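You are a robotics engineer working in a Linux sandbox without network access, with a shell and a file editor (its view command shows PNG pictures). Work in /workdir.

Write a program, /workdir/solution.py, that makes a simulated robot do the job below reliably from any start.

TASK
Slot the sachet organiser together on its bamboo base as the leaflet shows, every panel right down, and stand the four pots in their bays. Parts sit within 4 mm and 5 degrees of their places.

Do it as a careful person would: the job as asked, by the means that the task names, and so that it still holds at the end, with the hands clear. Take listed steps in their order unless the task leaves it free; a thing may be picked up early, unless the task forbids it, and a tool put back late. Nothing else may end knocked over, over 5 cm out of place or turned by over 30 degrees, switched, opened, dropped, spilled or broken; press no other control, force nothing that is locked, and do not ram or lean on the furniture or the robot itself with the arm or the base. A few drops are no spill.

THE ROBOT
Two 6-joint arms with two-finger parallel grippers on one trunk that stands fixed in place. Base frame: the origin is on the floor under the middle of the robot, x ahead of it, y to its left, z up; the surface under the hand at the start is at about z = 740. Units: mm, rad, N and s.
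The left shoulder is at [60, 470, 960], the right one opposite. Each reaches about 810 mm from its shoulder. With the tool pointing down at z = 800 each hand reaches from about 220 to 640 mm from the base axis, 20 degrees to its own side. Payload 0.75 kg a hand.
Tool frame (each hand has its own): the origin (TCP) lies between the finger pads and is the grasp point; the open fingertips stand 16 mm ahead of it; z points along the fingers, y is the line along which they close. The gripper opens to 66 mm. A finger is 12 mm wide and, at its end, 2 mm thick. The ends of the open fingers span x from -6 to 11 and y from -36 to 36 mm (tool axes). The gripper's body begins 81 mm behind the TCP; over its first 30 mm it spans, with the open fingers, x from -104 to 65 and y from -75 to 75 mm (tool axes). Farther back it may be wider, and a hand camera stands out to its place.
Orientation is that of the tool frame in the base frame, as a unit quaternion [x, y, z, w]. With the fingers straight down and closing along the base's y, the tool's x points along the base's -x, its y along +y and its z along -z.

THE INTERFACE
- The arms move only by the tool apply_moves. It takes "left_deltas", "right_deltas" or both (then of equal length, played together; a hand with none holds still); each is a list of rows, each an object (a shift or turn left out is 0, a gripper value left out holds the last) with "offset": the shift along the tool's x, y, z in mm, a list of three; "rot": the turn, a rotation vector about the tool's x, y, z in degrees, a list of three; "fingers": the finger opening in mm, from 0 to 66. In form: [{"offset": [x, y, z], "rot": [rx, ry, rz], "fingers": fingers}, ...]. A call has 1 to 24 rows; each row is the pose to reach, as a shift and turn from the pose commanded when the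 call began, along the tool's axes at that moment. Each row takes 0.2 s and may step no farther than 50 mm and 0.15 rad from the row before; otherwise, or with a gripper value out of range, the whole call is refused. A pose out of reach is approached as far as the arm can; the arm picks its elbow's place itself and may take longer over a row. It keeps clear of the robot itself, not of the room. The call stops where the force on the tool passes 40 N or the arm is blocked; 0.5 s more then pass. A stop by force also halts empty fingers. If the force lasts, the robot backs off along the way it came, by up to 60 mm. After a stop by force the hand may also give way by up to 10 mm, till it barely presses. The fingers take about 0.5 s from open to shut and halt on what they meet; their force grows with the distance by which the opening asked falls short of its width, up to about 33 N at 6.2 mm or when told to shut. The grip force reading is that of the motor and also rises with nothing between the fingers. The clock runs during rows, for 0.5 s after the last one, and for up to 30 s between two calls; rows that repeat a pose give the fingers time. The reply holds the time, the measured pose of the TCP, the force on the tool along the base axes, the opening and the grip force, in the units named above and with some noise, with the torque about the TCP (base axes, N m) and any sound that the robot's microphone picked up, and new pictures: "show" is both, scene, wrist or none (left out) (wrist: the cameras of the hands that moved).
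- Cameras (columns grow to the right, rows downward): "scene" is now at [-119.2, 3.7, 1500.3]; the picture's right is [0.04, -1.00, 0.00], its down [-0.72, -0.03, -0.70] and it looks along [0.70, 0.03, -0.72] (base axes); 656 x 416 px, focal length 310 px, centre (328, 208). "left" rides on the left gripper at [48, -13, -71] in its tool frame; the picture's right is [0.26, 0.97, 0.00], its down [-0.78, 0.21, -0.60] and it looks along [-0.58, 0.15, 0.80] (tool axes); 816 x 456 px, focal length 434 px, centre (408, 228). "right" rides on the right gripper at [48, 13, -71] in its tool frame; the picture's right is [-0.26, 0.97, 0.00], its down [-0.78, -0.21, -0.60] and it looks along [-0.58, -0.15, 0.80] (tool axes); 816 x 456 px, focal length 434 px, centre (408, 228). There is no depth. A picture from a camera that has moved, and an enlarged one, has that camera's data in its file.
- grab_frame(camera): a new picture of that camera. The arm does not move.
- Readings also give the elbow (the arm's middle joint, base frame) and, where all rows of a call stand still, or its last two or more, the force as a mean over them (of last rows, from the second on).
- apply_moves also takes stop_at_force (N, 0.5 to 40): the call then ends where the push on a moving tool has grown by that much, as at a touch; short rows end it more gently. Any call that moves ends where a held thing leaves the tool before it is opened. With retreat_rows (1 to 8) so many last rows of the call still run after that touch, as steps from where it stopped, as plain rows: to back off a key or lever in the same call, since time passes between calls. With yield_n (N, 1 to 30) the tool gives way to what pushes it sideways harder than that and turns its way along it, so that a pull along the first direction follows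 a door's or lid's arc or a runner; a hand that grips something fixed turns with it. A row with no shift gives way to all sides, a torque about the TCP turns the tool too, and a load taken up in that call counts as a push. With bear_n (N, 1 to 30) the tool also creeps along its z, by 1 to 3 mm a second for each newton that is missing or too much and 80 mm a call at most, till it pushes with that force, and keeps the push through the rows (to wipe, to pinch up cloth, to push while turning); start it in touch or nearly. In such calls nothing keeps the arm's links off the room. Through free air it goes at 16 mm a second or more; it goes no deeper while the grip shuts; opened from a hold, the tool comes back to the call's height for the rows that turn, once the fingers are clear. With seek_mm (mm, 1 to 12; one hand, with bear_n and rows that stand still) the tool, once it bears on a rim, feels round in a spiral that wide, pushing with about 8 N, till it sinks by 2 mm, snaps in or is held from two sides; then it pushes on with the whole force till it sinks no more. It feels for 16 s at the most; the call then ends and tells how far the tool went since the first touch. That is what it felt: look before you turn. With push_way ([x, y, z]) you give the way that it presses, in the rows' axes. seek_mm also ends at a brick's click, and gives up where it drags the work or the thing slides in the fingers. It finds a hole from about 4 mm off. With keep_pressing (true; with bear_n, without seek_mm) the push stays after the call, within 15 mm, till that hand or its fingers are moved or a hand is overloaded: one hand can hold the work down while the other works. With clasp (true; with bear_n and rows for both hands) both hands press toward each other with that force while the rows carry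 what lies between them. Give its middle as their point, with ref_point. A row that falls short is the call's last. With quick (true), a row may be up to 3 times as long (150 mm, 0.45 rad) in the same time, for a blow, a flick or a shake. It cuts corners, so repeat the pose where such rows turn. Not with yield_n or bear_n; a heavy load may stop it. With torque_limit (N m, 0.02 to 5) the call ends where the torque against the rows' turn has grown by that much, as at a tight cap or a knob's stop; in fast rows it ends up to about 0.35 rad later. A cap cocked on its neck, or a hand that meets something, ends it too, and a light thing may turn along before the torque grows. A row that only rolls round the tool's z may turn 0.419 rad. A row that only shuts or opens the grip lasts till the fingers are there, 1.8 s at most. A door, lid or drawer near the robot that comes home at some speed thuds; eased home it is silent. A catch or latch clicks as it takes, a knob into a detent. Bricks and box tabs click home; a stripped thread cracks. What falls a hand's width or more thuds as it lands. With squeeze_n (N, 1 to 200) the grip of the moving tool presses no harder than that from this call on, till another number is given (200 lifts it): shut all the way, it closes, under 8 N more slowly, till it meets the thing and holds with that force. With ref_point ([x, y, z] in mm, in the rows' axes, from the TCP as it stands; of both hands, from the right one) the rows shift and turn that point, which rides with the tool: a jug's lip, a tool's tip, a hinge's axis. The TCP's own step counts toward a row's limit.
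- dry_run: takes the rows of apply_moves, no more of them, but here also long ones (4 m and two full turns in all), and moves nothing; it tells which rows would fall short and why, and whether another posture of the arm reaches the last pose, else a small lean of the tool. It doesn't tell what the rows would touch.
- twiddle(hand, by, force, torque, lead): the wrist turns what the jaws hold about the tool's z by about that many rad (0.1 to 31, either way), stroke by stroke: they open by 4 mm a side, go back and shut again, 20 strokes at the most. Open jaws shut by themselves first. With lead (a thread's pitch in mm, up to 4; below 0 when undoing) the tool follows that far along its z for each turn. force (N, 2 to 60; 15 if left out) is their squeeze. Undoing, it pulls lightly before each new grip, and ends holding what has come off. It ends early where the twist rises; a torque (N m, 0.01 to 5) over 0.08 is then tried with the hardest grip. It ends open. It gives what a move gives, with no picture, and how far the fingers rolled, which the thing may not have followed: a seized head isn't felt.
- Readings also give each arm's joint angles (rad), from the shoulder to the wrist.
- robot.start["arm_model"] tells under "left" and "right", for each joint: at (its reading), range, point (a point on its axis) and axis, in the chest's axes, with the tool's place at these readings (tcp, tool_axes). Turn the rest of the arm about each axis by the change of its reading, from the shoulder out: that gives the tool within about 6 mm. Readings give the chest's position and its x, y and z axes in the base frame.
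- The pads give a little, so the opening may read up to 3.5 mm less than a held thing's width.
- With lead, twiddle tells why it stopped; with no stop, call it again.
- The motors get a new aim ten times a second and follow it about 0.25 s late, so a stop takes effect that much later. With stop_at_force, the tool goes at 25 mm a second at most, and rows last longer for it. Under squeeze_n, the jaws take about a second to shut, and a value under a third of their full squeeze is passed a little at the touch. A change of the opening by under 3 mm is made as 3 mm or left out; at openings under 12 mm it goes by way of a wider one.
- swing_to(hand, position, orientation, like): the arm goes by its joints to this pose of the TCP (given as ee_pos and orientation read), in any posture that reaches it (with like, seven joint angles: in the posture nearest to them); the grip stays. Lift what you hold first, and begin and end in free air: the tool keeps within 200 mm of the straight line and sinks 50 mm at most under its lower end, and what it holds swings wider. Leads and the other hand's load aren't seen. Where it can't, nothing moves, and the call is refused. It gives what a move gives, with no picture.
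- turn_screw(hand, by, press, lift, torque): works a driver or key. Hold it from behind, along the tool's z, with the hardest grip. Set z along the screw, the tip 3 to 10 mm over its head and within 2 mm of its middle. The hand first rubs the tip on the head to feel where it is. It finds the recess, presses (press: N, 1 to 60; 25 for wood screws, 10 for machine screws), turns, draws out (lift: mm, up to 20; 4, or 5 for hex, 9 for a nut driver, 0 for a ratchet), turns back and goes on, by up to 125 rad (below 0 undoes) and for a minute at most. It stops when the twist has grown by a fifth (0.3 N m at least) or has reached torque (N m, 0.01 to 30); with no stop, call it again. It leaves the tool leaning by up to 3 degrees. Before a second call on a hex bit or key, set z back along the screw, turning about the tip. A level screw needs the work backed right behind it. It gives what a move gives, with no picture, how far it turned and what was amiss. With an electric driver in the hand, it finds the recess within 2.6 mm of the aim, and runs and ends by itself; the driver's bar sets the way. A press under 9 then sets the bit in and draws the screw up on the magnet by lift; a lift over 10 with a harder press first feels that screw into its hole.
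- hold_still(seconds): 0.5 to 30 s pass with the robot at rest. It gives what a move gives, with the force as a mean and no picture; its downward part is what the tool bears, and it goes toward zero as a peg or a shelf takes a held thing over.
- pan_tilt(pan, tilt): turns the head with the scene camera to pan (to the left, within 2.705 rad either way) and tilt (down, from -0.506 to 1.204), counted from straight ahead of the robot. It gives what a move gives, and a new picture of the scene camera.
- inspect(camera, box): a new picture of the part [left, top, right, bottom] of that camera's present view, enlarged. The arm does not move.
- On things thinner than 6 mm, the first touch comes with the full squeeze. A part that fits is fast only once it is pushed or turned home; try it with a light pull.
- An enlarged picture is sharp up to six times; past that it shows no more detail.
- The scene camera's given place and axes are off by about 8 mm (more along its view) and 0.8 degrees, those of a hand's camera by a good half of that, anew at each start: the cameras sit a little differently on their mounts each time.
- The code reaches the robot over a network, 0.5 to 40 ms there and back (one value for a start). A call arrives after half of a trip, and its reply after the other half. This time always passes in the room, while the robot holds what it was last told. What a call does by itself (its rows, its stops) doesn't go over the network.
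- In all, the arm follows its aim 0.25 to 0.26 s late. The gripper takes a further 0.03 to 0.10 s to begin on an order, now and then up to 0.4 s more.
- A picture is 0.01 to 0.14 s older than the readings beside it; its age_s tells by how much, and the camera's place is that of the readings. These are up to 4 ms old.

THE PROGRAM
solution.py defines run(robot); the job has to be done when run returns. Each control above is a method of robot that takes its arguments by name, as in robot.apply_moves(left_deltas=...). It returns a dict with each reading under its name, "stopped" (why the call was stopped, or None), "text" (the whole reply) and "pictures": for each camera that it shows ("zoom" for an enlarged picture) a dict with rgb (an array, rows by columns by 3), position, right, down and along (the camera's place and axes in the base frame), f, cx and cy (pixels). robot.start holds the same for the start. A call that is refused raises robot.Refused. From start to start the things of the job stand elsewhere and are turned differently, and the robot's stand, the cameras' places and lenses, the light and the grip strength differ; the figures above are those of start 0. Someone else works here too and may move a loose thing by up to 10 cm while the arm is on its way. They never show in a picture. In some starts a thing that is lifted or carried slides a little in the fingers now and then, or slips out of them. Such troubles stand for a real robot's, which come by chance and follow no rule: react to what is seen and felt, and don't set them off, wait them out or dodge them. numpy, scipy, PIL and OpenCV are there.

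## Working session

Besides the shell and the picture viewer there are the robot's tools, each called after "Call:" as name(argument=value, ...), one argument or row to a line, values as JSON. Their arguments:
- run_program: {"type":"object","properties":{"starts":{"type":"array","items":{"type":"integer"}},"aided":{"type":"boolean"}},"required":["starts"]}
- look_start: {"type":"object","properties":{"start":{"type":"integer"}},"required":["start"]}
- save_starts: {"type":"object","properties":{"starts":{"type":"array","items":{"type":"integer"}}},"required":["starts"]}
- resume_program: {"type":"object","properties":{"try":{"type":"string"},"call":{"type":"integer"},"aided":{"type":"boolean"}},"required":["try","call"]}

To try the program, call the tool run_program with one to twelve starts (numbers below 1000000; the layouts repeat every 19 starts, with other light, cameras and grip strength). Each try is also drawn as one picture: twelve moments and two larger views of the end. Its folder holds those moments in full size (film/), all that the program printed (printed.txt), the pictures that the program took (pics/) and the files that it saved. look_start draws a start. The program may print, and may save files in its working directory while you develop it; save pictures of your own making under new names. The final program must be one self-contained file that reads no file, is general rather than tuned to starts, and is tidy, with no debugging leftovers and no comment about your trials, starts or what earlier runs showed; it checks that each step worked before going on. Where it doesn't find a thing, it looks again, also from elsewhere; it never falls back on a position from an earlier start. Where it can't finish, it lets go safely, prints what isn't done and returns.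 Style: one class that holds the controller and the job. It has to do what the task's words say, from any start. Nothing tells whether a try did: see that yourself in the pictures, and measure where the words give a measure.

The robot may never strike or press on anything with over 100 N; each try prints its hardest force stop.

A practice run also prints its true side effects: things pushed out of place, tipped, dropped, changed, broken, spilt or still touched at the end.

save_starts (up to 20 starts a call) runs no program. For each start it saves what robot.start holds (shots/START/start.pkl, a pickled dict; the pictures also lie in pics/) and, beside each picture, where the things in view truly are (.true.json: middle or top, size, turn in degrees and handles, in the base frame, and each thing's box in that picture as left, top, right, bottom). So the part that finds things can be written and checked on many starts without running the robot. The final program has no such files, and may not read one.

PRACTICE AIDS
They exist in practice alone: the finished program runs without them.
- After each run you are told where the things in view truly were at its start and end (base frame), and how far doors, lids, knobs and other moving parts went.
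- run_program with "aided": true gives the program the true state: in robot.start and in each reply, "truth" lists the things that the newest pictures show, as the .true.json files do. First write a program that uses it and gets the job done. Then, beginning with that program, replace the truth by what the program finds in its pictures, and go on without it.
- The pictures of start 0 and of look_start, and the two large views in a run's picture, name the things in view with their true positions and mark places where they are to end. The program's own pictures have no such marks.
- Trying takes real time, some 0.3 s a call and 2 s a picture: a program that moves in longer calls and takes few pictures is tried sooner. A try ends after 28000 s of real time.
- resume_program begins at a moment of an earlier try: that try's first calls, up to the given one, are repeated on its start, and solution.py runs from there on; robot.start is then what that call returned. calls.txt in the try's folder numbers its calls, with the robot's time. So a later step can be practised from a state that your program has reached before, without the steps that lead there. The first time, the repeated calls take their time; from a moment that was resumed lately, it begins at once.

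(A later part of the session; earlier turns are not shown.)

```bash
cd /workdir; cat src/j_fallen.py src/k_relay.py
```

```text
    # ------------------------------------------------------------------ finding what has fallen

    def lose(self, part):
        """Takes a part out of the model until it is found again."""
        self.attach(part, None)
        self.things, part.done = [thing for thing in self.things if thing is not part], False

    def views_round(self, spot, height):
        """Views of a spot on the table from each empty hand, from two sides, and from the head."""
        views = []
        for hand in [hand for hand in self.hands.values() if not hand.held]:
            for swing, tilt in ((30, 0), (-30, 12)):
                yaw = bearing(spot - hand.shoulder) + swing
                self.travel(hand, self.viewpoint(hand, spot, yaw, tilt, TABLE_Z + height), OPEN)
                view = self.snap(hand.camera)
                self.fit([view], [self.table, *self.things], [(hand.tool, spread(1, 1, 1, 0.25, 0.25, 0.25))])
                view.camera = self.node(hand.name, self.place_of(hand.camera))
                views.append(view)
            self.park(hand)
        free = [(view.camera, spread(0.7, 0.7, 0.7, 0.15, 0.15, 0.15)) for view in views]
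        free += [(thing, self.freedom(thing, 2)) for thing in self.things if thing.parent is None]
        views.append(self.snap(self.head, [spot, spot + 100 * UP], 230))
        self.fit(views, [self.table, *self.things], free, 60)
        return views

    def covered(self, view, things):
        """The pixels that the things cover."""
        mask = np.zeros(view.size[::-1], np.uint8)
        for thing in things:
            pixel = self.project(view, transform(self.place_of(thing), thing.shape.corners))[0]
            cv2.fillConvexPoly(mask, cv2.convexHull(np.clip(pixel, -3e4, 3e4).astype(np.int32)), 1)
        return cv2.dilate(mask, np.ones((3, 3))) > 0

    def evidence(self, view, part):
        """For each pixel: how far it speaks for or against the part, its lettering, and the depth of what is known."""
        pixel, distance = self.project(view, self.surface_of(self.things))
        inside = ((pixel >= 0) & (pixel < view.size)).all(axis=1) & (distance > 1)
        depth = np.full(view.size[::-1], 1e4, np.float32)
        np.minimum.at(depth, tuple(pixel[inside].astype(int).T[::-1]), distance[inside] + 8)
        depth = np.minimum(cv2.erode(depth, np.ones((7, 7))), view.robot_depth)
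        if part in self.pots:
            votes = 2 * self.colour_maps(view)[part.shape.colour] - 1
        else:
            eye, pixels = self.place_of(view.camera), np.indices(view.size).T
            rays = np.dstack([(pixels - view.centre) / view.f, np.ones_like(depth)]) @ eye[:3, :3].T
            table = self.inset(eye[:3, 3] + rays * (TABLE_Z - eye[2, 3]) / np.minimum(rays[..., 2:], -1e-6)) > 3
            light = view.rgb.max(axis=2)
            votes = np.interp(light / np.median(light[table & (depth > 9e3)]), (0.25, 0.5, 0.75), (1, 0, -1))
            explained = self.covered(view, [thing for thing in self.things if thing in self.parts])
            votes = np.where(table & ~explained, votes, np.minimum(votes, 0))
        lettering = cv2.morphologyEx(view.rgb.min(axis=2), cv2.MORPH_TOPHAT, np.ones((11, 11)))
        return np.dstack([cv2.GaussianBlur(np.dstack([votes, lettering]).astype(np.float32), (0, 0), 1.2), depth])

    def support_for(self, part, samples, poses, views, channel=0):
        """For each pose of a part, the evidence in the views at those samples of its skin that they show."""
        points, normals = np.float32(part.shape.skin[samples].T), np.float32(part.shape.normals[samples].T)
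        lowest = (poses[:, 2, :3] @ part.shape.corners.T).min(axis=1) + poses[:, 2, 3]
        score = -np.maximum(TABLE_Z - 2 - lowest, 0) / 100
        for view in views:
            eye = self.place_of(view.camera)
            T = np.float32(inverse(eye) @ poses)
            p, n = T[:, :3, :3] @ points + T[:, :3, 3:], T[:, :3, :3] @ normals
            depth = np.maximum(p[:, 2], 50)
            area = np.maximum(-(p * n).sum(axis=1), 0) / np.linalg.norm(p, axis=1)
            area *= (np.linalg.norm(eye[:3, 3] - part.T[:3, 3]) / depth) ** 2
            columns, rows = (np.float32(p[:, k] / depth * view.f + view.centre[k] - 0.5) for k in (0, 1))
            seen = cv2.remap(view.evidence, columns, rows, cv2.INTER_NEAREST)
            score += (seen[..., channel] * (depth < seen[..., 2]) * area).mean(axis=1)
        return score

    def guess_poses(self, part, views, scatter):
        """Breeds the poses whose silhouettes best match the views, from random falls round the part's last place."""
        middle, count = part.shape.middle, 20000
        turns = self.random.normal(size=(count, 3)) * np.radians([20, 10, 60])
        turns[::3] *= 6
        poses = np.tile(np.eye(4), (count, 1, 1))
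        poses[:, :3, :3] = part.T[:3, :3] @ Rotation.from_euler("ZYX", turns).as_matrix()
        poses[:, :2, 3] = transform(part.T, middle)[:2] + self.random.normal(size=(count, 2)) * scatter
        poses[:, :3, 3] -= poses[:, :3, :3] @ middle
        poses[:, 2, 3] = TABLE_Z + self.random.exponential(18, count) - (poses[:, 2, :3] @ part.shape.corners.T).min(1)
        for keep, rounds, size, detail in ((1500, 15, 1, 80), (300, 60, 0.6, 150), (100, 150, 0.3, 300)):
            samples = self.random.choice(len(part.shape.skin), detail, replace=False)
            scores = self.support_for(part, samples, poses, views)
            best = np.argsort(-scores)[:keep]
            poses, scores = poses[best], scores[best]
            for _ in range(rounds):
                steps = self.random.normal(size=(keep, 6)) * size * self.random.random((keep, 6)) ** 2
                moves = np.tile(np.eye(4), (keep, 1, 1))
                moves[:, :3, :3] = Rotation.from_rotvec(steps[:, 3:] * [0.7, 0.4, 0.4]).as_matrix()
                moves[:, :3, 3] = middle + 30 * steps[:, :3] - moves[:, :3, :3] @ middle
                trials = self.support_for(part, samples, poses @ moves, views)
                poses = np.where((trials > scores)[:, None, None], poses @ moves, poses)
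                scores = np.maximum(trials, scores)
        return poses[np.argsort(-scores)]

    def recognise(self, part, views):
        """Finds a part's pose in the views, by its silhouettes and then by its edges; returns whether it is there."""
        def fitted(guess):
            part.T = guess
            results = [self.fit(views, [part], [(part, self.tumble(part, size, size / 2))], 40) for size in (4, 1.5)]
            return Record(T=part.T, result=results[-1])

        def about_middle(**turn):
            return pose(*part.shape.middle, **turn) @ pose(*-part.shape.middle)

        for view in views:
            view.evidence = self.evidence(view, part)
        guesses, outlines = [], []
        for guess in self.guess_poses(part, views, 60):
            outline = transform(guess, part.shape.corners)
            if len(guesses) < 12 and all(other.query(outline)[0].max() > 10 for other in outlines):
                guesses, outlines = guesses + [guess], outlines + [KDTree(outline)]
        fits = sorted(map(fitted, guesses), key=lambda fit: -fit.result.score)[:3]
        fits += [fitted(fit.T @ about_middle(yaw=45) if part in self.pots else fit.T @ about_middle(roll=180))
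                 for fit in fits]
        best = max(fits, key=lambda fit: fit.result.score)
        if part in self.pots:
            ends = np.array([best.T, best.T @ pose(z=POT.height, roll=180)])
            skin = part.shape.skin
            label = np.flatnonzero((np.abs(skin[:, 2] - POT.label) < 3) & (np.abs(skin[:, :2]).min(axis=1) < 14))
            best = fitted(ends[np.argmax(self.support_for(part, label, ends, views, 1))])
        part.T = best.T
        return self.agreement(best.result, [part]) > 0.58 and self.inset(transform(part.T, part.shape.middle)) > 0

    def search(self, part):
        """Finds a part that has fallen, in whatever pose it lies, and notes any that it has knocked away."""
        last = part.T
        for height, scatter in ((290, 0), (340, 120), (250, 300)):
            part.T = last
            if scatter:
                wide = self.snap(self.head)
                wide.evidence = self.evidence(wide, part)
                part.T = shifted(last, (self.guess_poses(part, [wide], scatter)[0] - last)[:3, 3] * [1, 1, 0])
            spot = np.r_[transform(part.T, part.shape.middle)[:2], TABLE_Z]
            if self.inset(spot) > -30:
                views = self.views_round(spot, height)
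                if self.recognise(part, views):
                    break
        else:
            part.T, part.missed = last, part.missed + 1
            return
        self.things.append(part)
        if part in self.pots and part.T[2, 2] > 0.999 and abs(part.T[2, 3] - TABLE_Z) < 4:
            self.stand_upright(part, TABLE_Z)
        for seat in self.seats(part):
            off = transform(inverse(self.base.T @ seat) @ part.T, part.shape.corners) - part.shape.corners
            if np.abs(off[:, 2]).max() < 2.5 and np.abs(off).max() < 5:
                part.parent, part.T, part.seat, part.done = self.base, seat, seat, True
        interlocked = [other for other in self.parts if other.done and self.walls[0].done]
        others = [other for other in self.parts if other in self.things and other not in (part, *interlocked)]
        seen = self.fit(views, others, [(self.base, spread(0.5, 0.5))], 1).seen
        for other in others:
            if seen[other].count > 80 and seen[other].share < 0.2 and not self.holder_of(other):
                self.lose(other)

    # ------------------------------------------------------------------ picking up and handing over

    def odd_holds(self, part):
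        """Ways to hold a part from any side, and a panel by two of its slots, for when no usual one will do."""
        shape, holds = part.shape, []
        if part in self.pots:
            for z, yaw, angle in product((25, 45, 70, 95), range(0, 360, 90), range(0, 360, 15)):
                T = pose(0, 0, z, yaw, angle) @ pose(z=-FINGERTIP)
                holds.append(Record(T=T, out=-T[:3, 2], grip=POT_GRIP, cost=0.0))
        else:
            margin = cv2.distanceTransform(np.pad(shape.raster, 1), cv2.DIST_L2, 3)[1:-1, 1:-1] / 2
            for row, column in self.random.choice(np.argwhere(margin > 7), 5000):
                x, z = np.array([column, row]) / 2 + shape.low[:2]
                T = pose(x, 0, z, self.random.choice([0, 180]), self.random.uniform(0, 360)) @ pose(z=-FINGERTIP)
                behind = transform(T, [0, 0, -28])[::2]
                if (behind < shape.low[:2]).any() or (behind > shape.high[:2]).any():
                    holds.append(Record(T=T, out=-T[:3, 2], grip=FACE_GRIP, cost=max(16 - margin[row, column], 0) / 4))
            lands = ([(PITCH / 2, 55), (-PITCH / 2, 40)] if part in self.dividers
                     else [(k * PITCH, shape.high[1] / 2 - 10) for k in (-1.5, -0.5, 0.5, 1.5)])
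            for (x, z), side, angle, flip in product(lands, (1, -1), range(-24, 25, 8), (0, 180)):
                T = pose(x, side * (PANEL / 2 + 5), z, 90 * side, angle - 90) @ pose(z=-FINGERTIP, yaw=flip)
                holds.append(Record(T=T, out=np.array([0, side, 0]), grip=LAND_GRIP, cost=3 + abs(angle) / 12))
        for hold in holds:
            hold.cost += np.linalg.norm(transform(hold.T, [0, 0, FINGERTIP]) - shape.middle) / 25
        return holds

    def interference(self, given, taken):
        """What it costs that two hands come near each other while they have these holds on one part."""
        aloft = pose(z=2 * TABLE_Z)
        giver = np.vstack([transform(aloft @ self.backed_off(given, distance), self.hand_points(given.grip.opening))
                           for distance in (0, 45)])
        return self.crowding(taken, [aloft @ self.backed_off(taken, distance) for distance in (0, 50)], giver, 25, 8)

    def detour(self, hand, hold, ways):
        """What it costs to get a part from this hold into the other hand, for one of the ways."""
        most = min(way.cost for way in ways) + 15
        onward = [Record(hold=way.hold, cost=way.cost) for way in ways if way.hand is not hand and way.cost < most]
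        best = self.cheapest(onward, lambda way: self.interference(hold, way.hold))
        return min(best.cost, most) if best else most

    def meeting(self, giver, ways):
        """Where and how the other hand takes a part over: for one of the ways, or to give it back for one."""
        part, taker, given = giver.held, self.hands[OTHER[giver.name]], self.present_hold(giver)
        offers = [(way.hold, way.cost) for way in ways if way.hand is taker]
        spare = [hold for hold in self.odd_holds(part) if hold.grip is not LAND_GRIP and hold.cost < 4]
        self.random.shuffle(spare)
        offers += [(hold, hold.cost + 6 + self.detour(taker, hold, ways)) for hold in spare[:40]]
        offers = [(hold, cost + self.interference(given, hold)) for hold, cost in offers]
        meetings, others = [], self.surface_round(part)
        for turn in Rotation.random(1500, self.random).as_matrix():
            T = pose(*self.random.uniform((350, -80, TABLE_Z + 200), (430, 80, TABLE_Z + 290)))
            T[:3, :3] = turn
            T = T @ pose(*-part.shape.middle)
            cost = self.strain(giver, [T @ given.T, T @ self.backed_off(given, 50)])
            cost += 3 * (1 + (T @ given.T)[2, 2]) ** 2
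            meetings += [Record(hand=taker, hold=hold, T=T, cost=cost + price + 3 * (1 + (T @ hold.T)[2, 2]) ** 2)
                         for hold, price in offers if cost + price < np.inf]

        def awkwardness(way):
            strain = self.strain(taker, [way.T @ way.hold.T, way.T @ self.backed_off(way.hold, 55)])
            clear = strain < np.inf and min(
                *self.clearance(self.hand_hulls(OPEN, part), [way.T @ given.T], others),
                *self.clearance(self.hand_hulls(OPEN), [way.T @ way.hold.T], others)) > 25
            return strain if clear else np.inf

        way = self.cheapest(meetings, awkwardness)
        if not way or taker.held:
            raise Trouble(f"the hands cannot pass the {part.name} between them")
        return way

    def swing_in_grip(self, hand):
        """Measures how a part lies in the fingers; returns by how many degrees it has swung there."""
        part, before = hand.held, hand.held.T
        views = [self.snap(hand.camera), self.snap(self.head, self.outline_of([part]), 60)]
        swings = [pose(z=FINGERTIP, pitch=angle) @ pose(z=-FINGERTIP) @ before for angle in range(-48, 49, 12)]
        result = self.best_fit(views, [part], self.slack_in_grip(part, 2, 1, 2, 1, 4, 1), swings)
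        if self.agreement(result, [part]) < 0.6:
            part.T = before
        return np.degrees(np.linalg.norm(to_twist(inverse(before) @ part.T)[3:]))

    def hand_over(self, giver, ways):
        """Passes a part to the other hand."""
        part = giver.held
        self.park(self.hands[OTHER[giver.name]])
        for _ in range(3):
            way = self.meeting(giver, ways)
            self.travel(giver, way.T @ inverse(part.T))
            if self.swing_in_grip(giver) < 8:
                break
        self.grip(way, part)
        self.open_hand(giver)
        self.get_clear(giver)
        self.park(giver)

    def fetch(self, part, goals, entry=pose(z=40)):
        """The way to take a part to one of the goals; if need be it is first picked up anyhow and handed over."""
        hands = self.hands.values()
        for _ in range(4):
            way = self.plan(part, goals, hands, entry)
            if way:
                return way
            ways = self.ways_to(part, goals, entry, product(hands, self.holds(part)))
            if not ways:
                break
            if self.holder_of(part):
                self.hand_over(self.holder_of(part), ways)
                continue
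            picks = [Record(hand=hand, hold=hold, cost=hold.cost + 3 * (1 + (self.place_of(part) @ hold.T)[2, 2]))
                     for hand, hold in product(hands, self.holds(part) + self.odd_holds(part))]
            least = min(way.cost for way in ways)
            way = self.easiest_pick(part, picks, lambda way: self.detour(way.hand, way.hold, ways) - least)
            if not way:
                self.lose(part)
                raise Trouble(f"no hand can get hold of the {part.name}")
            self.park(self.hands[OTHER[way.hand.name]])
            self.take(way, part)
        raise Trouble(f"no hand can take the {part.name} to its place")
```

```bash
cd /workdir; cat src/d_fit.py; cat x5.py; cat mk.py; cat t43.py
```

```text
    # ------------------------------------------------------------------ fitting the model to pictures

    def as_view(self, picture, camera):
        """A picture made ready for fitting, with the camera node that it was taken from."""
        rgb = cv2.GaussianBlur(np.asarray(picture["rgb"], np.float32), (0, 0), 0.7)
        view = Record(rgb=rgb, camera=camera, f=picture["f"], centre=np.array([picture["cx"], picture["cy"]]),
                      size=np.array(rgb.shape[1::-1]), extra=[])
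        view.robot_depth = self.robot_depth(view)
        return view

    @staticmethod
    def camera_pose(picture):
        T = np.eye(4)
        T[:3, :3] = Rotation.from_matrix(np.array([picture[k] for k in ("right", "down", "along")]).T).as_matrix()
        T[:3, 3] = picture["position"]
        return T

    def project(self, view, points):
        """Pixels and depths of points in the world."""
        p = transform(inverse(self.place_of(view.camera)), points)
        depth = np.maximum(p[..., 2], 1.0)
        return view.centre + view.f * p[..., :2] / depth[..., None], depth

    def hidden_by(self, thing, eye, points):
        """Which of the points the thing hides from the eye."""
        shape = thing.shape
        to_local = inverse(self.place_of(thing) @ shape.frame)
        start, ray = transform(to_local, points), (eye - points) @ to_local[:3, :3].T
        ray = ray / np.linalg.norm(ray, axis=1)[:, None] + 1e-9
        a, b = (shape.low + 0.1 - start) / ray, (shape.high - 0.1 - start) / ray
        enter, leave = np.maximum(np.minimum(a, b).max(axis=1), 1.2), np.maximum(a, b).min(axis=1)
        hidden = leave > enter
        if hidden.any():
            t = enter[hidden, None] + np.linspace(0.1, 0.9, 5) * (leave - enter)[hidden, None]
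            cell = (start[hidden, None, :2] + t[..., None] * ray[hidden, None, :2] - shape.low[:2]) * 2 + 0.5
            hidden[hidden] = shape.raster[cell[..., 1].astype(int), cell[..., 0].astype(int)].sum(axis=1) > 1
        return hidden

    def visible_edges(self, view, thing):
        """The thing's edge samples that the view shows, with their outward normals in the picture."""
        shape, T = thing.shape, self.place_of(thing)
        eye = self.place_of(view.camera)[:3, 3]
        ray = shape.points - transform(inverse(T), eye)
        ray /= np.linalg.norm(ray, axis=1)[:, None]
        inner, outer = -(ray * shape.inner).sum(axis=1), -(ray * shape.outer).sum(axis=1)
        outline = (inner > 0) != (outer > 0)
        crease = (np.minimum(inner, outer) > 0.03) & (shape.colour == "black")
        points = transform(T, shape.points)
        pixel, depth = self.project(view, points)
        keep = np.where(shape.marking, inner > 0, outline | crease) & (depth > 20)
        keep &= ((pixel > 4) & (pixel < view.size - 4)).all(axis=1)
        tangent = self.project(view, points + shape.tangent @ T[:3, :3].T)[0] - pixel
        scale = np.linalg.norm(tangent, axis=1) + 1e-9
        stride = np.maximum(1, np.round(5 / scale)).astype(int)
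        index = np.flatnonzero(keep & (np.arange(len(keep)) % stride == 0) & (scale > 0.15 * view.f / depth))
        if thing.name != "finger":
            cell = pixel[index].astype(int)
            index = index[depth[index] < view.robot_depth[cell[:, 1], cell[:, 0]]]
            for other in self.things:
                if len(index) and (other is not thing or shape.colour == "black"):
                    index = index[~self.hidden_by(other, eye, points[index])]
        tangent = tangent[index] / scale[index, None]
        normal = np.c_[tangent[:, 1], -tangent[:, 0]]
        away = np.where((inner[index] > outer[index])[:, None] | shape.marking[index, None],
                        shape.outer[index], shape.inner[index])
        facing = np.where((inner[index] > outer[index])[:, None] | shape.marking[index, None],
                          shape.inner[index], shape.outer[index])
        off_face = away - facing * (away * facing).sum(axis=1)[:, None]
        outward = self.project(view, points[index] + off_face @ T[:3, :3].T)[0] - pixel[index]
        normal *= np.sign((normal * outward).sum(axis=1))[:, None]
        return Record(thing=thing, view=view, points=points[index], pixel=pixel[index], depth=depth[index],
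                      normal=normal, crease=~(outline | shape.marking)[index])

    @staticmethod
    def chroma(rgb):
        """Colours as (log R/G, log B/G)."""
        rgb = rgb + 8.0
        return np.log(np.stack([rgb[..., 0], rgb[..., 2]], axis=-1) / rgb[..., 1:2])

    def likeness(self, rgb, colour):
        """A measure that falls by about 1 or more across an outline from a thing of that colour."""
        if colour == "black":
            return -2.0 * np.log(rgb.mean(axis=-1) + 12)
        if colour == "bamboo":
            return (rgb[..., 0] - rgb[..., 2]) / 25
        chroma = self.chroma(rgb)
        if colour == "grey":
            return (chroma[..., 0] - chroma[..., 1]) / 0.15
        if colour == "table":
            return (chroma[..., 1] - chroma[..., 0]) / 0.3 + 2.0 * np.log(rgb.mean(axis=-1) + 12)
        return -np.linalg.norm(chroma - 1.5 * np.array(CHROMA[colour]), axis=-1) / 0.25

    def find_edges(self, edges, reach, count=5):
        """For each sample, the likeliest edges in the picture along its normal: offsets and weights."""
        steps = np.arange(-reach - 4, reach + 5)
        line = edges.pixel[:, None] + steps[:, None] * edges.normal[:, None] - 0.5
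        profile = 0
        for side in (-1.5, 0, 1.5):
            at = (line + side * edges.normal[:, None, ::-1] * [1, -1]).astype(np.float32)
            profile = profile + cv2.remap(edges.view.rgb, at, None, cv2.INTER_LINEAR,
                                          borderMode=cv2.BORDER_REPLICATE) / 3
        slope = np.linalg.norm(profile[:, 2:] - profile[:, :-2], axis=-1)[:, 2:-2]
        before, here, after = slope[:, :-2], slope[:, 1:-1], slope[:, 2:]
        like = self.likeness(profile, edges.thing.shape.colour)
        fall = like[:, 2:-6] - like[:, 6:-2]
        if edges.thing.shape.colour == "black":
            sense = np.clip(np.abs(fall), 0, 1) * np.where(edges.crease[:, None] | (fall < 0), 0.5, 1)
        else:
            sense = np.clip(fall, 0, 1)
        weight = sense * here ** 2 / (here ** 2 + 12 ** 2) * ((here > before) & (here >= after))
        offset = steps[4:-4] + 0.5 * (before - after) / np.minimum(before - 2 * here + after, -1e-6)
        best = np.argsort(-weight * (1 - 0.3 * np.abs(steps[4:-4]) / reach), axis=1)[:, :count]
        return np.take_along_axis(offset, best, 1), np.take_along_axis(weight, best, 1)

    def edge_jacobian(self, edges, free):
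        """How far each sample moves along its normal, in pixels, for each free twist."""
        view = edges.view
        R = self.place_of(view.camera)[:3, :3]
        inward = -((edges.pixel - view.centre) * edges.normal).sum(axis=1)
        gradient = np.c_[view.f * edges.normal, inward] / edges.depth[:, None] @ R.T
        blocks = []
        for node, basis in free:
            sign = self.rides_on(edges.thing, node) - self.rides_on(view.camera, node)
            T = self.place_of(node)
            moment = np.cross(edges.points - T[:3, 3], gradient)
            blocks.append(sign * np.c_[gradient @ T[:3, :3], moment @ T[:3, :3]] @ basis)
        return np.hstack(blocks)

    @staticmethod
    def settle_edges(jacobian, offset, weight, noise, share, guesses, total, widths):
        """Moves each guess to the nearest edges through narrowing windows; returns the best one."""
        unit = np.eye(len(total))
        for width in widths:
            variance = noise ** 2 + width ** 2
            gap = offset - (guesses @ jacobian.T)[..., None]
            pull = weight * np.exp(-0.5 * gap ** 2 / variance[:, None])
            found = pull.sum(axis=2)
            target = (pull * gap).sum(axis=2) / (found + 1e-9)
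            w = share * found / (found + 0.12) / variance
            information = (jacobian.T * w[:, None, :]) @ jacobian + unit
            score = (share * np.log1p(found / 0.12)).sum(axis=1) - 0.5 * ((guesses + total) ** 2).sum(axis=1)
            force = (w * target) @ jacobian - guesses - total
            guesses = guesses + np.linalg.solve(information, force[..., None])[..., 0]
        best = np.argmax(score)
        return guesses[best], information[best], score[best]

    def fit(self, views, things, free, guesses=24):
        """Moves the free nodes, each within its spread, until the things' edges lie on the pictures' edges.

        Returns for each thing the share and number of its samples that found an edge, and for
        each free node the covariance of its twist.
        """
        ends = np.cumsum([0] + [basis.shape[1] for _, basis in free])
        total, information, result = np.zeros(ends[-1]), np.eye(ends[-1]), Record(seen={}, cov={}, score=0.0)
        for turn in range(3):
            groups = [self.visible_edges(view, thing) for view in views for thing in things + view.extra]
            groups = [g for g in groups if len(g.depth) > 3]
            if not groups:
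                break
            for g in groups:
                g.jacobian = self.edge_jacobian(g, free)
                g.doubt = np.linalg.norm(g.jacobian, axis=1) * (1, 0.15, 0.04)[turn]
                g.offset, g.weight = self.find_edges(g, int(np.clip(3 * g.doubt.max(), 6, 110)))
                g.noise = np.hypot(0.55, 0.12 * g.view.f / g.depth)
                g.share = np.full(len(g.depth), min(1, 50 / len(g.depth)))
            jacobian, doubt, *data = (np.concatenate([getattr(g, key) for g in groups])
                                      for key in ("jacobian", "doubt", "offset", "weight", "noise", "share"))
            starts = self.random.normal(size=((guesses, guesses // 3 + 1, 1)[turn], ends[-1])) * (1, 0.15, 0)[turn]
            starts[0] = 0
            widths = [doubt * k for k in (0.5, 0.35, 0.25, 0.15, 0.1, 0.05, 0.02, 0, 0, 0)]
            step, information, result.score = self.settle_edges(jacobian, *data, starts, total, widths)
            total += step
            for (node, basis), a, b in zip(free, ends, ends[1:]):
                node.T = node.T @ from_twist(basis @ step[a:b])
            for g in groups:
                gap = np.abs(g.offset - (g.jacobian @ step)[:, None])
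                g.found = ((gap < 2 * g.noise[:, None]) & (g.weight > 0.15)).any(axis=1)
        for thing in things + [thing for view in views for thing in view.extra]:
            found = np.concatenate([[]] + [g.found[~g.crease] for g in groups if g.thing is thing])
            result.seen[thing] = Record(share=found.mean() if len(found) else 0.0, count=len(found))
        covariance = np.linalg.inv(information)
        for (node, basis), a, b in zip(free, ends, ends[1:]):
            result.cov[node] = basis @ covariance[a:b, a:b] @ basis.T
        return result

    def best_fit(self, views, things, basis, guesses):
        """Fits the things from each guess of the first one's pose, and keeps the best."""
        fits = []
        for guess in guesses:
            things[0].T = guess
            fits.append((self.fit(views, things, [(things[0], basis)], 50), things[0].T))
        result, things[0].T = max(fits, key=lambda fit: fit[0].score)
        return result

    def robot_depth(self, view):
        """For each pixel, the depth beyond which the robot's own hands and arms hide things."""
        depth = np.full(view.size[::-1], 1e9, np.float32)
        hulls = []
        for hand in self.hands.values():
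            tool = self.place_of(hand.tool)
            for side, part in product((1, -1), FINGER_HULLS):
                hulls.append(transform(tool, (np.array(part) + [0, hand.gap / 2, 0]) * [1, side, 1]))
            if view.camera is not hand.camera:
                hulls += [transform(tool, list(product(*box))) for box in HAND_BOXES]
                cube = ARM_RADIUS * np.array(list(product((-1, 1), repeat=3)))
                hulls += [np.vstack([a + cube, b + cube]) for a, b in zip(hand.links, hand.links[1:])]
        for hull in hulls:
            pixel, distance = self.project(view, hull)
            if distance.max() > 1:
                mask = np.zeros(depth.shape, np.uint8)
                outline = cv2.convexHull(np.clip(pixel, -3e4, 3e4).astype(np.int32))
                cv2.fillConvexPoly(mask, outline, 1)
                cv2.polylines(mask, [outline], True, 1, 9)
                depth[mask > 0] = np.minimum(depth[mask > 0], distance.mean())
        return depth
def tw(T): return to_twist(T)*[1,1,1,573,573,573]
def tilt_of(T): return np.degrees(np.arccos(np.clip(-T[2,2],-1,1)))
import re
START=int(re.search(r'start(\d+)',os.getcwd())[1])
class Log(Dev):
    def look(s,cameras,points,things,free,wanted):
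        s.tag='look'; b=[n.T for n,_ in free]; hs=[h for h in s.hands.values() if h.camera in cameras]; tb=[h.tool.T for h in hs]; n0=s.nfit
        try: return super().look(cameras,points,things,free,wanted)
        finally:
            s.tag=''; r=s.last
            s.say('look%s'%('' if s.nfit==n0+1 else '-WIDE'),*['%s %s'%(n.name[:6],tw(inverse(T)@n.T).round(1)) for (n,_),T in zip(free[:2],b)],*['%s %.1f/%.1f'%(h.name[0],np.linalg.norm(tw(inverse(T)@h.tool.T)[:3]),np.linalg.norm(tw(inverse(T)@h.tool.T)[3:])) for h,T in zip(hs,tb)],'|',' '.join('%.2f/%d'%(v.share,v.count) for v in list(r.seen.values())[:2]),'min %.2f'%min([v.share for v in r.seen.values() if v.count]+[1]))
    def grip(s,way,part):
        hand=way.hand; s.say('TAKE',part.name,hand.name,'w%d tilt %.0f'%(way.hold.grip.width,tilt_of(s.place_of(part)@way.hold.T)),'tips',(way.hold.T@pose(z=16))[:3,3],'cost %.1f'%way.cost)
        try: super().grip(way,part)
        finally: s.say('grip',hand.name,part.name,hand.gap,s.reading[hand.name+'_grasp_force'])
    def sight(s,part):
        r=super().sight(part); s.say('  sight',part.name,'%.1f'%r,tw(inverse(s.base.T@part.seat)@s.place_of(part)),[s.reading[h+'_contact_force'] for h in HANDS if s.hands[h].held]); return r
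    def feel_for_groove(s,hand,entry,point,*a):
        s.feel=(entry,point)
        try: return super().feel_for_groove(hand,entry,point,*a)
        finally: s.feel=None
    def settle(s,hand,T,tolerance=(3,2,3),points=((0,0,0),),tries=4):
        n=s.robot.n; super().settle(hand,T,tolerance,points,tries)
        if tries>4:
            a=T[:3,1]; m=(transform(hand.tool.T,points)-transform(T,points))@np.array([np.cross(a,[0,0,1]),a,[0,0,1]]).T
            s.say('  settle',s.robot.n-n,m.ravel())
    def glide(s,hand,*poses,pace=8.0,fingers=None):
        super().glide(hand,*poses,pace=pace,fingers=fingers)
        if getattr(s,'feel',None) and pace<2:
            e,p=s.feel; d=transform(hand.tool.T,p)-transform(e,p); s.say('  peck side %.1f z %.1f'%(d@e[:3,1],d[2]),s.reading[hand.name+'_contact_force'])
    def truth_of(s,part):
        key={'divider':'organiser divider'}.get(part.name,part.name.split()[0])
        mid=transform(s.place_of(part),(part.shape.corners.min(0)+part.shape.corners.max(0))/2)
        c=[t for t in s.robot.truth or [] if key in t['name'] and 'holder' not in t['name']]
        if not c: return 'no truth'
        t=min(c,key=lambda t:np.linalg.norm(mid-t['centre'])); return 'model %s tilt %.0f truth %s %s yaw %s tilt %s'%(mid,180-tilt_of(s.place_of(part)),t['name'],t['centre'],t['yaw'],t.get('tilt'))
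    def recognise(s,part,views):
        s.views=views; s.fallen=part; s.nv=getattr(s,'nv',0)+1; s.truth=s.robot.truth; s.save('views%d'%s.nv); s.views=None
        r=super().recognise(part,views); T=part.T
        s.tag='rec'; res=s.fit(views,[part],[(part,s.tumble(part,.5,.3))],1); s.tag=''; part.T=T
        s.say('RECOGNISE',part.name,r,s.shares(res),s.truth_of(part)); return r
    def swing_in_grip(s,hand):
        s.tag='swing'; b=hand.held.T; r=super().swing_in_grip(hand); s.tag=''; s.say('SWING %.1f'%r,tw(hand.held.T@inverse(b))); return r
    def find(s,thing):
        b=thing.T; n=s.nfit; r=super().find(thing)
        if s.prepared: s.say('find',thing.name,bool(r),'fits',s.nfit-n,tw(inverse(b)@thing.T)[[0,1,5]],'%.2f'%s.agreement(s.last,s.family(thing)))
        return r
    def lose(s,part): s.say('LOSE',part.name); super().lose(part)
    def hand_over(s,giver,*a): s.say('HANDOVER',giver.name,giver.held.name); s.nh=getattr(s,'nh',0)+1; s.save('over%d'%s.nh); super().hand_over(giver,*a)
    def put_in(s,part):
        s.np=getattr(s,'np',0)+1; s.say('PUT',part.name); s.save('put%d'%s.np); super().put_in(part)
    def prepare(s): super().prepare(); s.prepared=True; s.save('prepared')
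    def work(s):
        try: super().work()
        except Exception as e:
            s.nt=getattr(s,'nt',0)+1; s.say('TROUBLE',repr(e),'at',[f.name for f in traceback.extract_tb(e.__traceback__)][2:]); s.troubled=True; s.save('trouble%d'%s.nt); s.troubled=False; raise
    def take_stock(s):
        s.say('STOCK')
        try: super().take_stock()
        except Exception as e:
            s.nt=getattr(s,'nt',0)+1; s.say('TROUBLE in stock',repr(e),'at',[f.name for f in traceback.extract_tb(e.__traceback__)][2:]); s.troubled=True; s.save('trouble%d'%s.nt); s.troubled=False; raise
    def true_rel(s):
        T=s.robot.truth or []; b=[t for t in T if t['name']=='organiser base']
        if not b: return s.say('no base in truth')
        B=pose(*b[0]['centre'][:2],758,b[0]['yaw']); out=[]
        for t in T:
            p=transform(inverse(B),t['centre'])
            if abs(p[0])<150 and abs(p[1])<90 and t is not b[0]: out.append('%s%s y%d t%s'%(t['name'][:3],p.round(),(t['yaw']-b[0]['yaw']+45)%90-45,t.get('tilt')))
        s.say('TRUTH',*out)
    def go(s):
        if getattr(s,'troubled',False):
            s.troubled=False
            with suppress(Trouble): s.take_stock()
        s.run(); s.snap(s.head); s.true_rel()
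Test=Log
import sys,json
from dev import build
json.dump(dict(a.split('=') for a in sys.argv[2:]),open('/workdir/cfg.json','w'))
open('/workdir/solution.py','w').write(build(plain=len(sys.argv)==1)+(open('/workdir/devrun.py').read()+open(sys.argv[1]).read() if len(sys.argv)>1 else ''))
import re,glob,numpy as np
np.set_printoptions(precision=1,suppress=True,linewidth=200)
n=0
for f in sorted(glob.glob('runs/0*/log.txt')):
    if f[5:8] not in('016','017','018','021','026','025'): continue
    last=''
    for l in open(f):
        m=re.match(r'\[(\d+) \d+s\] look(-WIDE)? (.{1,6}?) \[(.*?)\](?: (.{1,6}?) \[(.*?)\])?',l)
        if ' grip ' in l: last=l.split()[3:6]; first=True
        if 'TROUBLE' in l: last=''
        if m and last:
            if m[6]:
                t=np.array(m[6].split(),float); n+=first
                if np.linalg.norm(t[:3])>5 or np.abs(t[3:]).max()>35: print(f[5:16],m[1],last[:2],'first' if first else '',t,m[2] or '')
            elif first and m[3][:4] not in('base','divi','wall'):
                t=np.array(m[4].split(),float); n+=1
                if np.linalg.norm(t[:3])>4: print(f[5:16],m[1],last[:2],'setdown',t,m[2] or '')
            first=False
print(n)
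```

```bash
cd /workdir; ls runs | tail -14; cat runs/026_start86/log.txt | head -90 | cut -c1-170
```

```text
025_start78
025_start79
025_start80
025_start81
026_start82
026_start83
026_start84
026_start85
026_start86
026_start87
026_start88
026_start89
026_start90
026_start91
[61 77s] checkpoint prepared
[61 77s] TAKE green pot left w55 tilt 0 tips [ 0.  0. 99.] cost 1.0
[65 84s] look green  [1.  0.4 0.  0.  0.  5. ] l 1.0/3.4 | 0.98/201 min 0.98
[67 87s] grip left green pot 54.2 32.8
[75 101s] look green  [ 0.2  0.8  0.   0.   0.  -1.1] l 0.5/0.4 | 0.98/224 min 0.98
[76 105s] TAKE red pot right w55 tilt 0 tips [ 0.  0. 99.] cost 1.0
[80 111s] look red po [ 0.3  0.   0.   0.   0.  -1.9] r 0.3/2.4 | 0.97/235 min 0.97
[82 115s] grip right red pot 54.2 32.9
[87 132s] TROUBLE Trouble('the right arm was stopped: stopped in row 11 (right hand): the force on the tool passed its limit at 40 N (the readings are from after the stop
[87 132s] checkpoint trouble1
[87 132s] STOCK
[92 141s] find base True fits 1 [ 0.  -0.   0.1] 1.00
[93 141s] find divider holder True fits 1 [-0.6  1.3 -0.5] 0.88
[94 141s] find wall holder True fits 1 [-0.1 -0.   0. ] 0.94
[95 141s] find yellow pot True fits 1 [-0.3  0.3  6.7] 0.87
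[96 141s] find green pot True fits 1 [0.  0.  1.2] 0.92
[97 141s] find blue pot True fits 1 [ 0.  -0.  -3.5] 0.79
[104 154s] look-WIDE red po [ -0.2 -23.5   0.    0.    0.   -4. ] r 1.3/0.5 | 0.84/261 min 0.84
[105 157s] TAKE base left w57 tilt 0 tips [-31. -40.   5.] cost 2.4
[109 164s] look base [ 0. -0.  0.  0.  0.  0.] l 0.8/1.1 | 1.00/891 min 1.00
[113 169s]   settle 3 [ 0.9 -0.2 -0.4]
[114 172s]   peck side 0.2 z -5.6 [-4.8, 5.8, 7.7]
[115 173s] grip left base 56.9 32.6
[124 187s] look base [-0.7  1.3  0.   0.   0.   9.8] l 0.4/0.4 | 1.00/976 min 1.00
[124 187s] PUT divider
[124 187s] checkpoint put1
[125 191s] TAKE divider left w4 tilt 15 tips [32.1  0.  55.5] cost 0.2
[129 196s] look divide [ 0.  -0.1  0.   0.   0.  -0.2] l 1.7/1.9 | 0.82/131 0.73/219 min 0.73
[132 201s] grip left divider 2.7 33.5
[137 206s] look base [-0.1  0.1  0.   0.   0.   0.5] divide [ 1.8 -0.   1.   0.4 -3.1  1.5] l 0.4/1.5 r 0.1/1.2 | 0.99/1003 0.82/313 min 0.82
[137 206s]   sight divider 39.6 [ 2.6  0.9 33.5  1.4 46.1 -0.6] [[1.6, -1.9, 2.1]]
[141 212s]   settle 3 [ 1.   0.  -0.6]
[142 215s]   peck side -0.1 z -8.6 [1.0, -0.8, 2.5]
[146 220s] look base [ 0.1  0.1  0.   0.   0.  -0.5] divide [-0.4  0.8  0.2  8.3  5.7  0.4] l 0.5/0.8 r 0.5/0.9 | 0.98/976 0.78/257 min 0.78
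[146 220s]   sight divider 0.8 [ 0.7  0.   0.5 11.2  1.7 -2.3] [[-7.5, 6.8, 18.0]]
[152 226s] look base [ 0.  -0.2  0.   0.   0.   0.2] divide [ -0.1   0.1   0.  -11.7  -0.2   0.9] l 0.6/1.1 r 0.2/0.2 | 1.00/949 0.83/391 min 0.83
[152 226s]   sight divider 0.7 [ 0.6  0.1  0.5 -0.5  1.5 -1.4] []
[152 226s] PUT divider
[152 226s] checkpoint put2
[152 226s] TAKE divider left w4 tilt 15 tips [32.1  0.  55.5] cost 0.2
[156 230s] look divide [-0.  -0.1  0.   0.   0.  -0.2] l 1.8/2.5 | 0.84/154 0.69/228 min 0.69
[160 236s] grip left divider 2.7 33.1
[163 244s] TROUBLE Trouble('the left arm was stopped: stopped in row 7 (left hand): the held thing left the tool; the commanded pose is now the measured one') at ['put_in
[163 244s] checkpoint trouble2
[163 244s] STOCK
[164 246s] LOSE divider
[168 256s] find base True fits 1 [-0.1  0.1 -0.8] 0.97
[169 256s] find divider holder True fits 1 [ 0.4 -1.  -0.4] 0.91
[170 256s] find wall holder True fits 1 [ 0.  0. -0.] 0.92
[171 256s] find yellow pot True fits 1 [-0.  -0.   1.2] 0.86
[172 256s] find green pot True fits 1 [-0.   0.  -0.1] 0.90
[173 256s] find blue pot True fits 1 [-0.   0.   0.5] 0.76
[174 256s] find red pot True fits 1 [-0.1 -0.1  0.2] 0.82
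[185 277s] checkpoint views1
[185 277s] RECOGNISE divider True divider 0.77/447 model [586.2 221.8 753. ] tilt 97 truth organiser divider [588.0, 222.0, 753.0] yaw 82.0 tilt 98
[185 277s] PUT divider
[185 277s] checkpoint put3
[185 277s] TAKE divider left w57 tilt 8 tips [-31.   7.  40.] cost 22.2
[189 291s] look divide [-0.3  0.8 -0.2  4.6  1.4  2.5] l 0.7/3.0 | 0.75/259 min 0.75
[191 294s]   settle 0 [0.3 0.4 0.1]
[192 297s]   peck side -0.6 z -5.1 [-1.4, -0.2, 5.4]
[193 298s] grip left divider 56.2 32.8
[194 300s] HANDOVER left divider
[194 300s] checkpoint over1
[198 314s] SWING 2.0 [ -1.3  -0.2   0.7 -10.9  16.8   1.5]
[198 314s] TAKE divider right w4 tilt 44 tips [25.  0.  8.] cost 9.6
[202 321s] look divide [ 0.3 -1.   0.9  3.1 -2.6  0.7] r 0.2/2.1 | 0.92/288 min 0.92
[206 327s] grip right divider 3.1 32.8
[211 339s] HANDOVER right divider
[211 339s] checkpoint over2
[214 345s] SWING 0.2 [-0.1 -0.2 -0.1  0.3  0.8  1.9]
[214 345s] TAKE divider left w4 tilt 82 tips [36.   0.  57.1] cost 5.9
[218 351s] look divide [-0.2  0.7 -0.3  2.4 -0.3  0. ] l 0.4/1.5 | 0.88/303 min 0.88
[220 355s] grip left divider 3.1 33.6
[231 379s] look base [0.1 0.2 0.  0.  0.  0.7] divide [-0.6 -0.1  0.7  0.5  3.5  1.6] l 0.7/3.5 r 0.5/1.3 | 0.99/1063 0.84/290 min 0.84
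[231 379s]   sight divider 42.1 [-0.8 -0.2 35.4  1.8 50.   1. ] [[5.1, -5.9, 0.5]]
[233 383s]   settle 1 [-0.5 -0.1  0.2]
[234 386s]   peck side -0.1 z -5.9 [0.7, -2.1, 2.8]
[238 391s] look base [ 0.1  0.   0.   0.   0.  -0.4] divide [-1.3  0.8  0.6  7.8 10.8  2.5] l 0.3/1.5 r 0.5/0.8 | 0.98/1023 0.78/238 min 0.78
[238 391s]   sight divider 0.7 [ 0.3 -0.   0.4  9.8  2.5 -0.6] [[-3.6, 2.0, 12.2]]
[244 397s] look base [-0.  -0.1  0.   0.   0.  -0.1] divide [ -0.1   0.1   0.1 -10.7  -0.6   1.5] l 0.5/1.1 r 0.2/1.3 | 0.99/980 0.84/328 min 0.84
[244 397s]   sight divider 0.7 [ 0.2  0.   0.4 -0.9  1.9  0.9] []
[244 397s] PUT divider
[244 397s] checkpoint put4
[244 397s] TAKE divider left w4 tilt 15 tips [32.1  0.  55.5] cost 0.3
[248 402s] look divide [-0.2  0.4  0.   0.   0.   0.4] l 0.9/1.6 | 0.93/168 0.78/233 min 0.78
[250 406s] grip left divider 2.7 33.2
[255 416s] look base [-0.1  0.1  0.   0.   0.   0.5] divide [ 0.4 -0.   0.8  0.4  2.5  0.9] l 0.9/4.9 r 0.6/1.5 | 0.96/1145 0.74/294 min 0.74
[255 416s]   sight divider 39.9 [-0.1  0.1 34.   2.6 45.2  2.5] [[1.7, -1.4, 1.8]]
[259 422s]   settle 3 [ 0.6 -0.1 -0.5]
```

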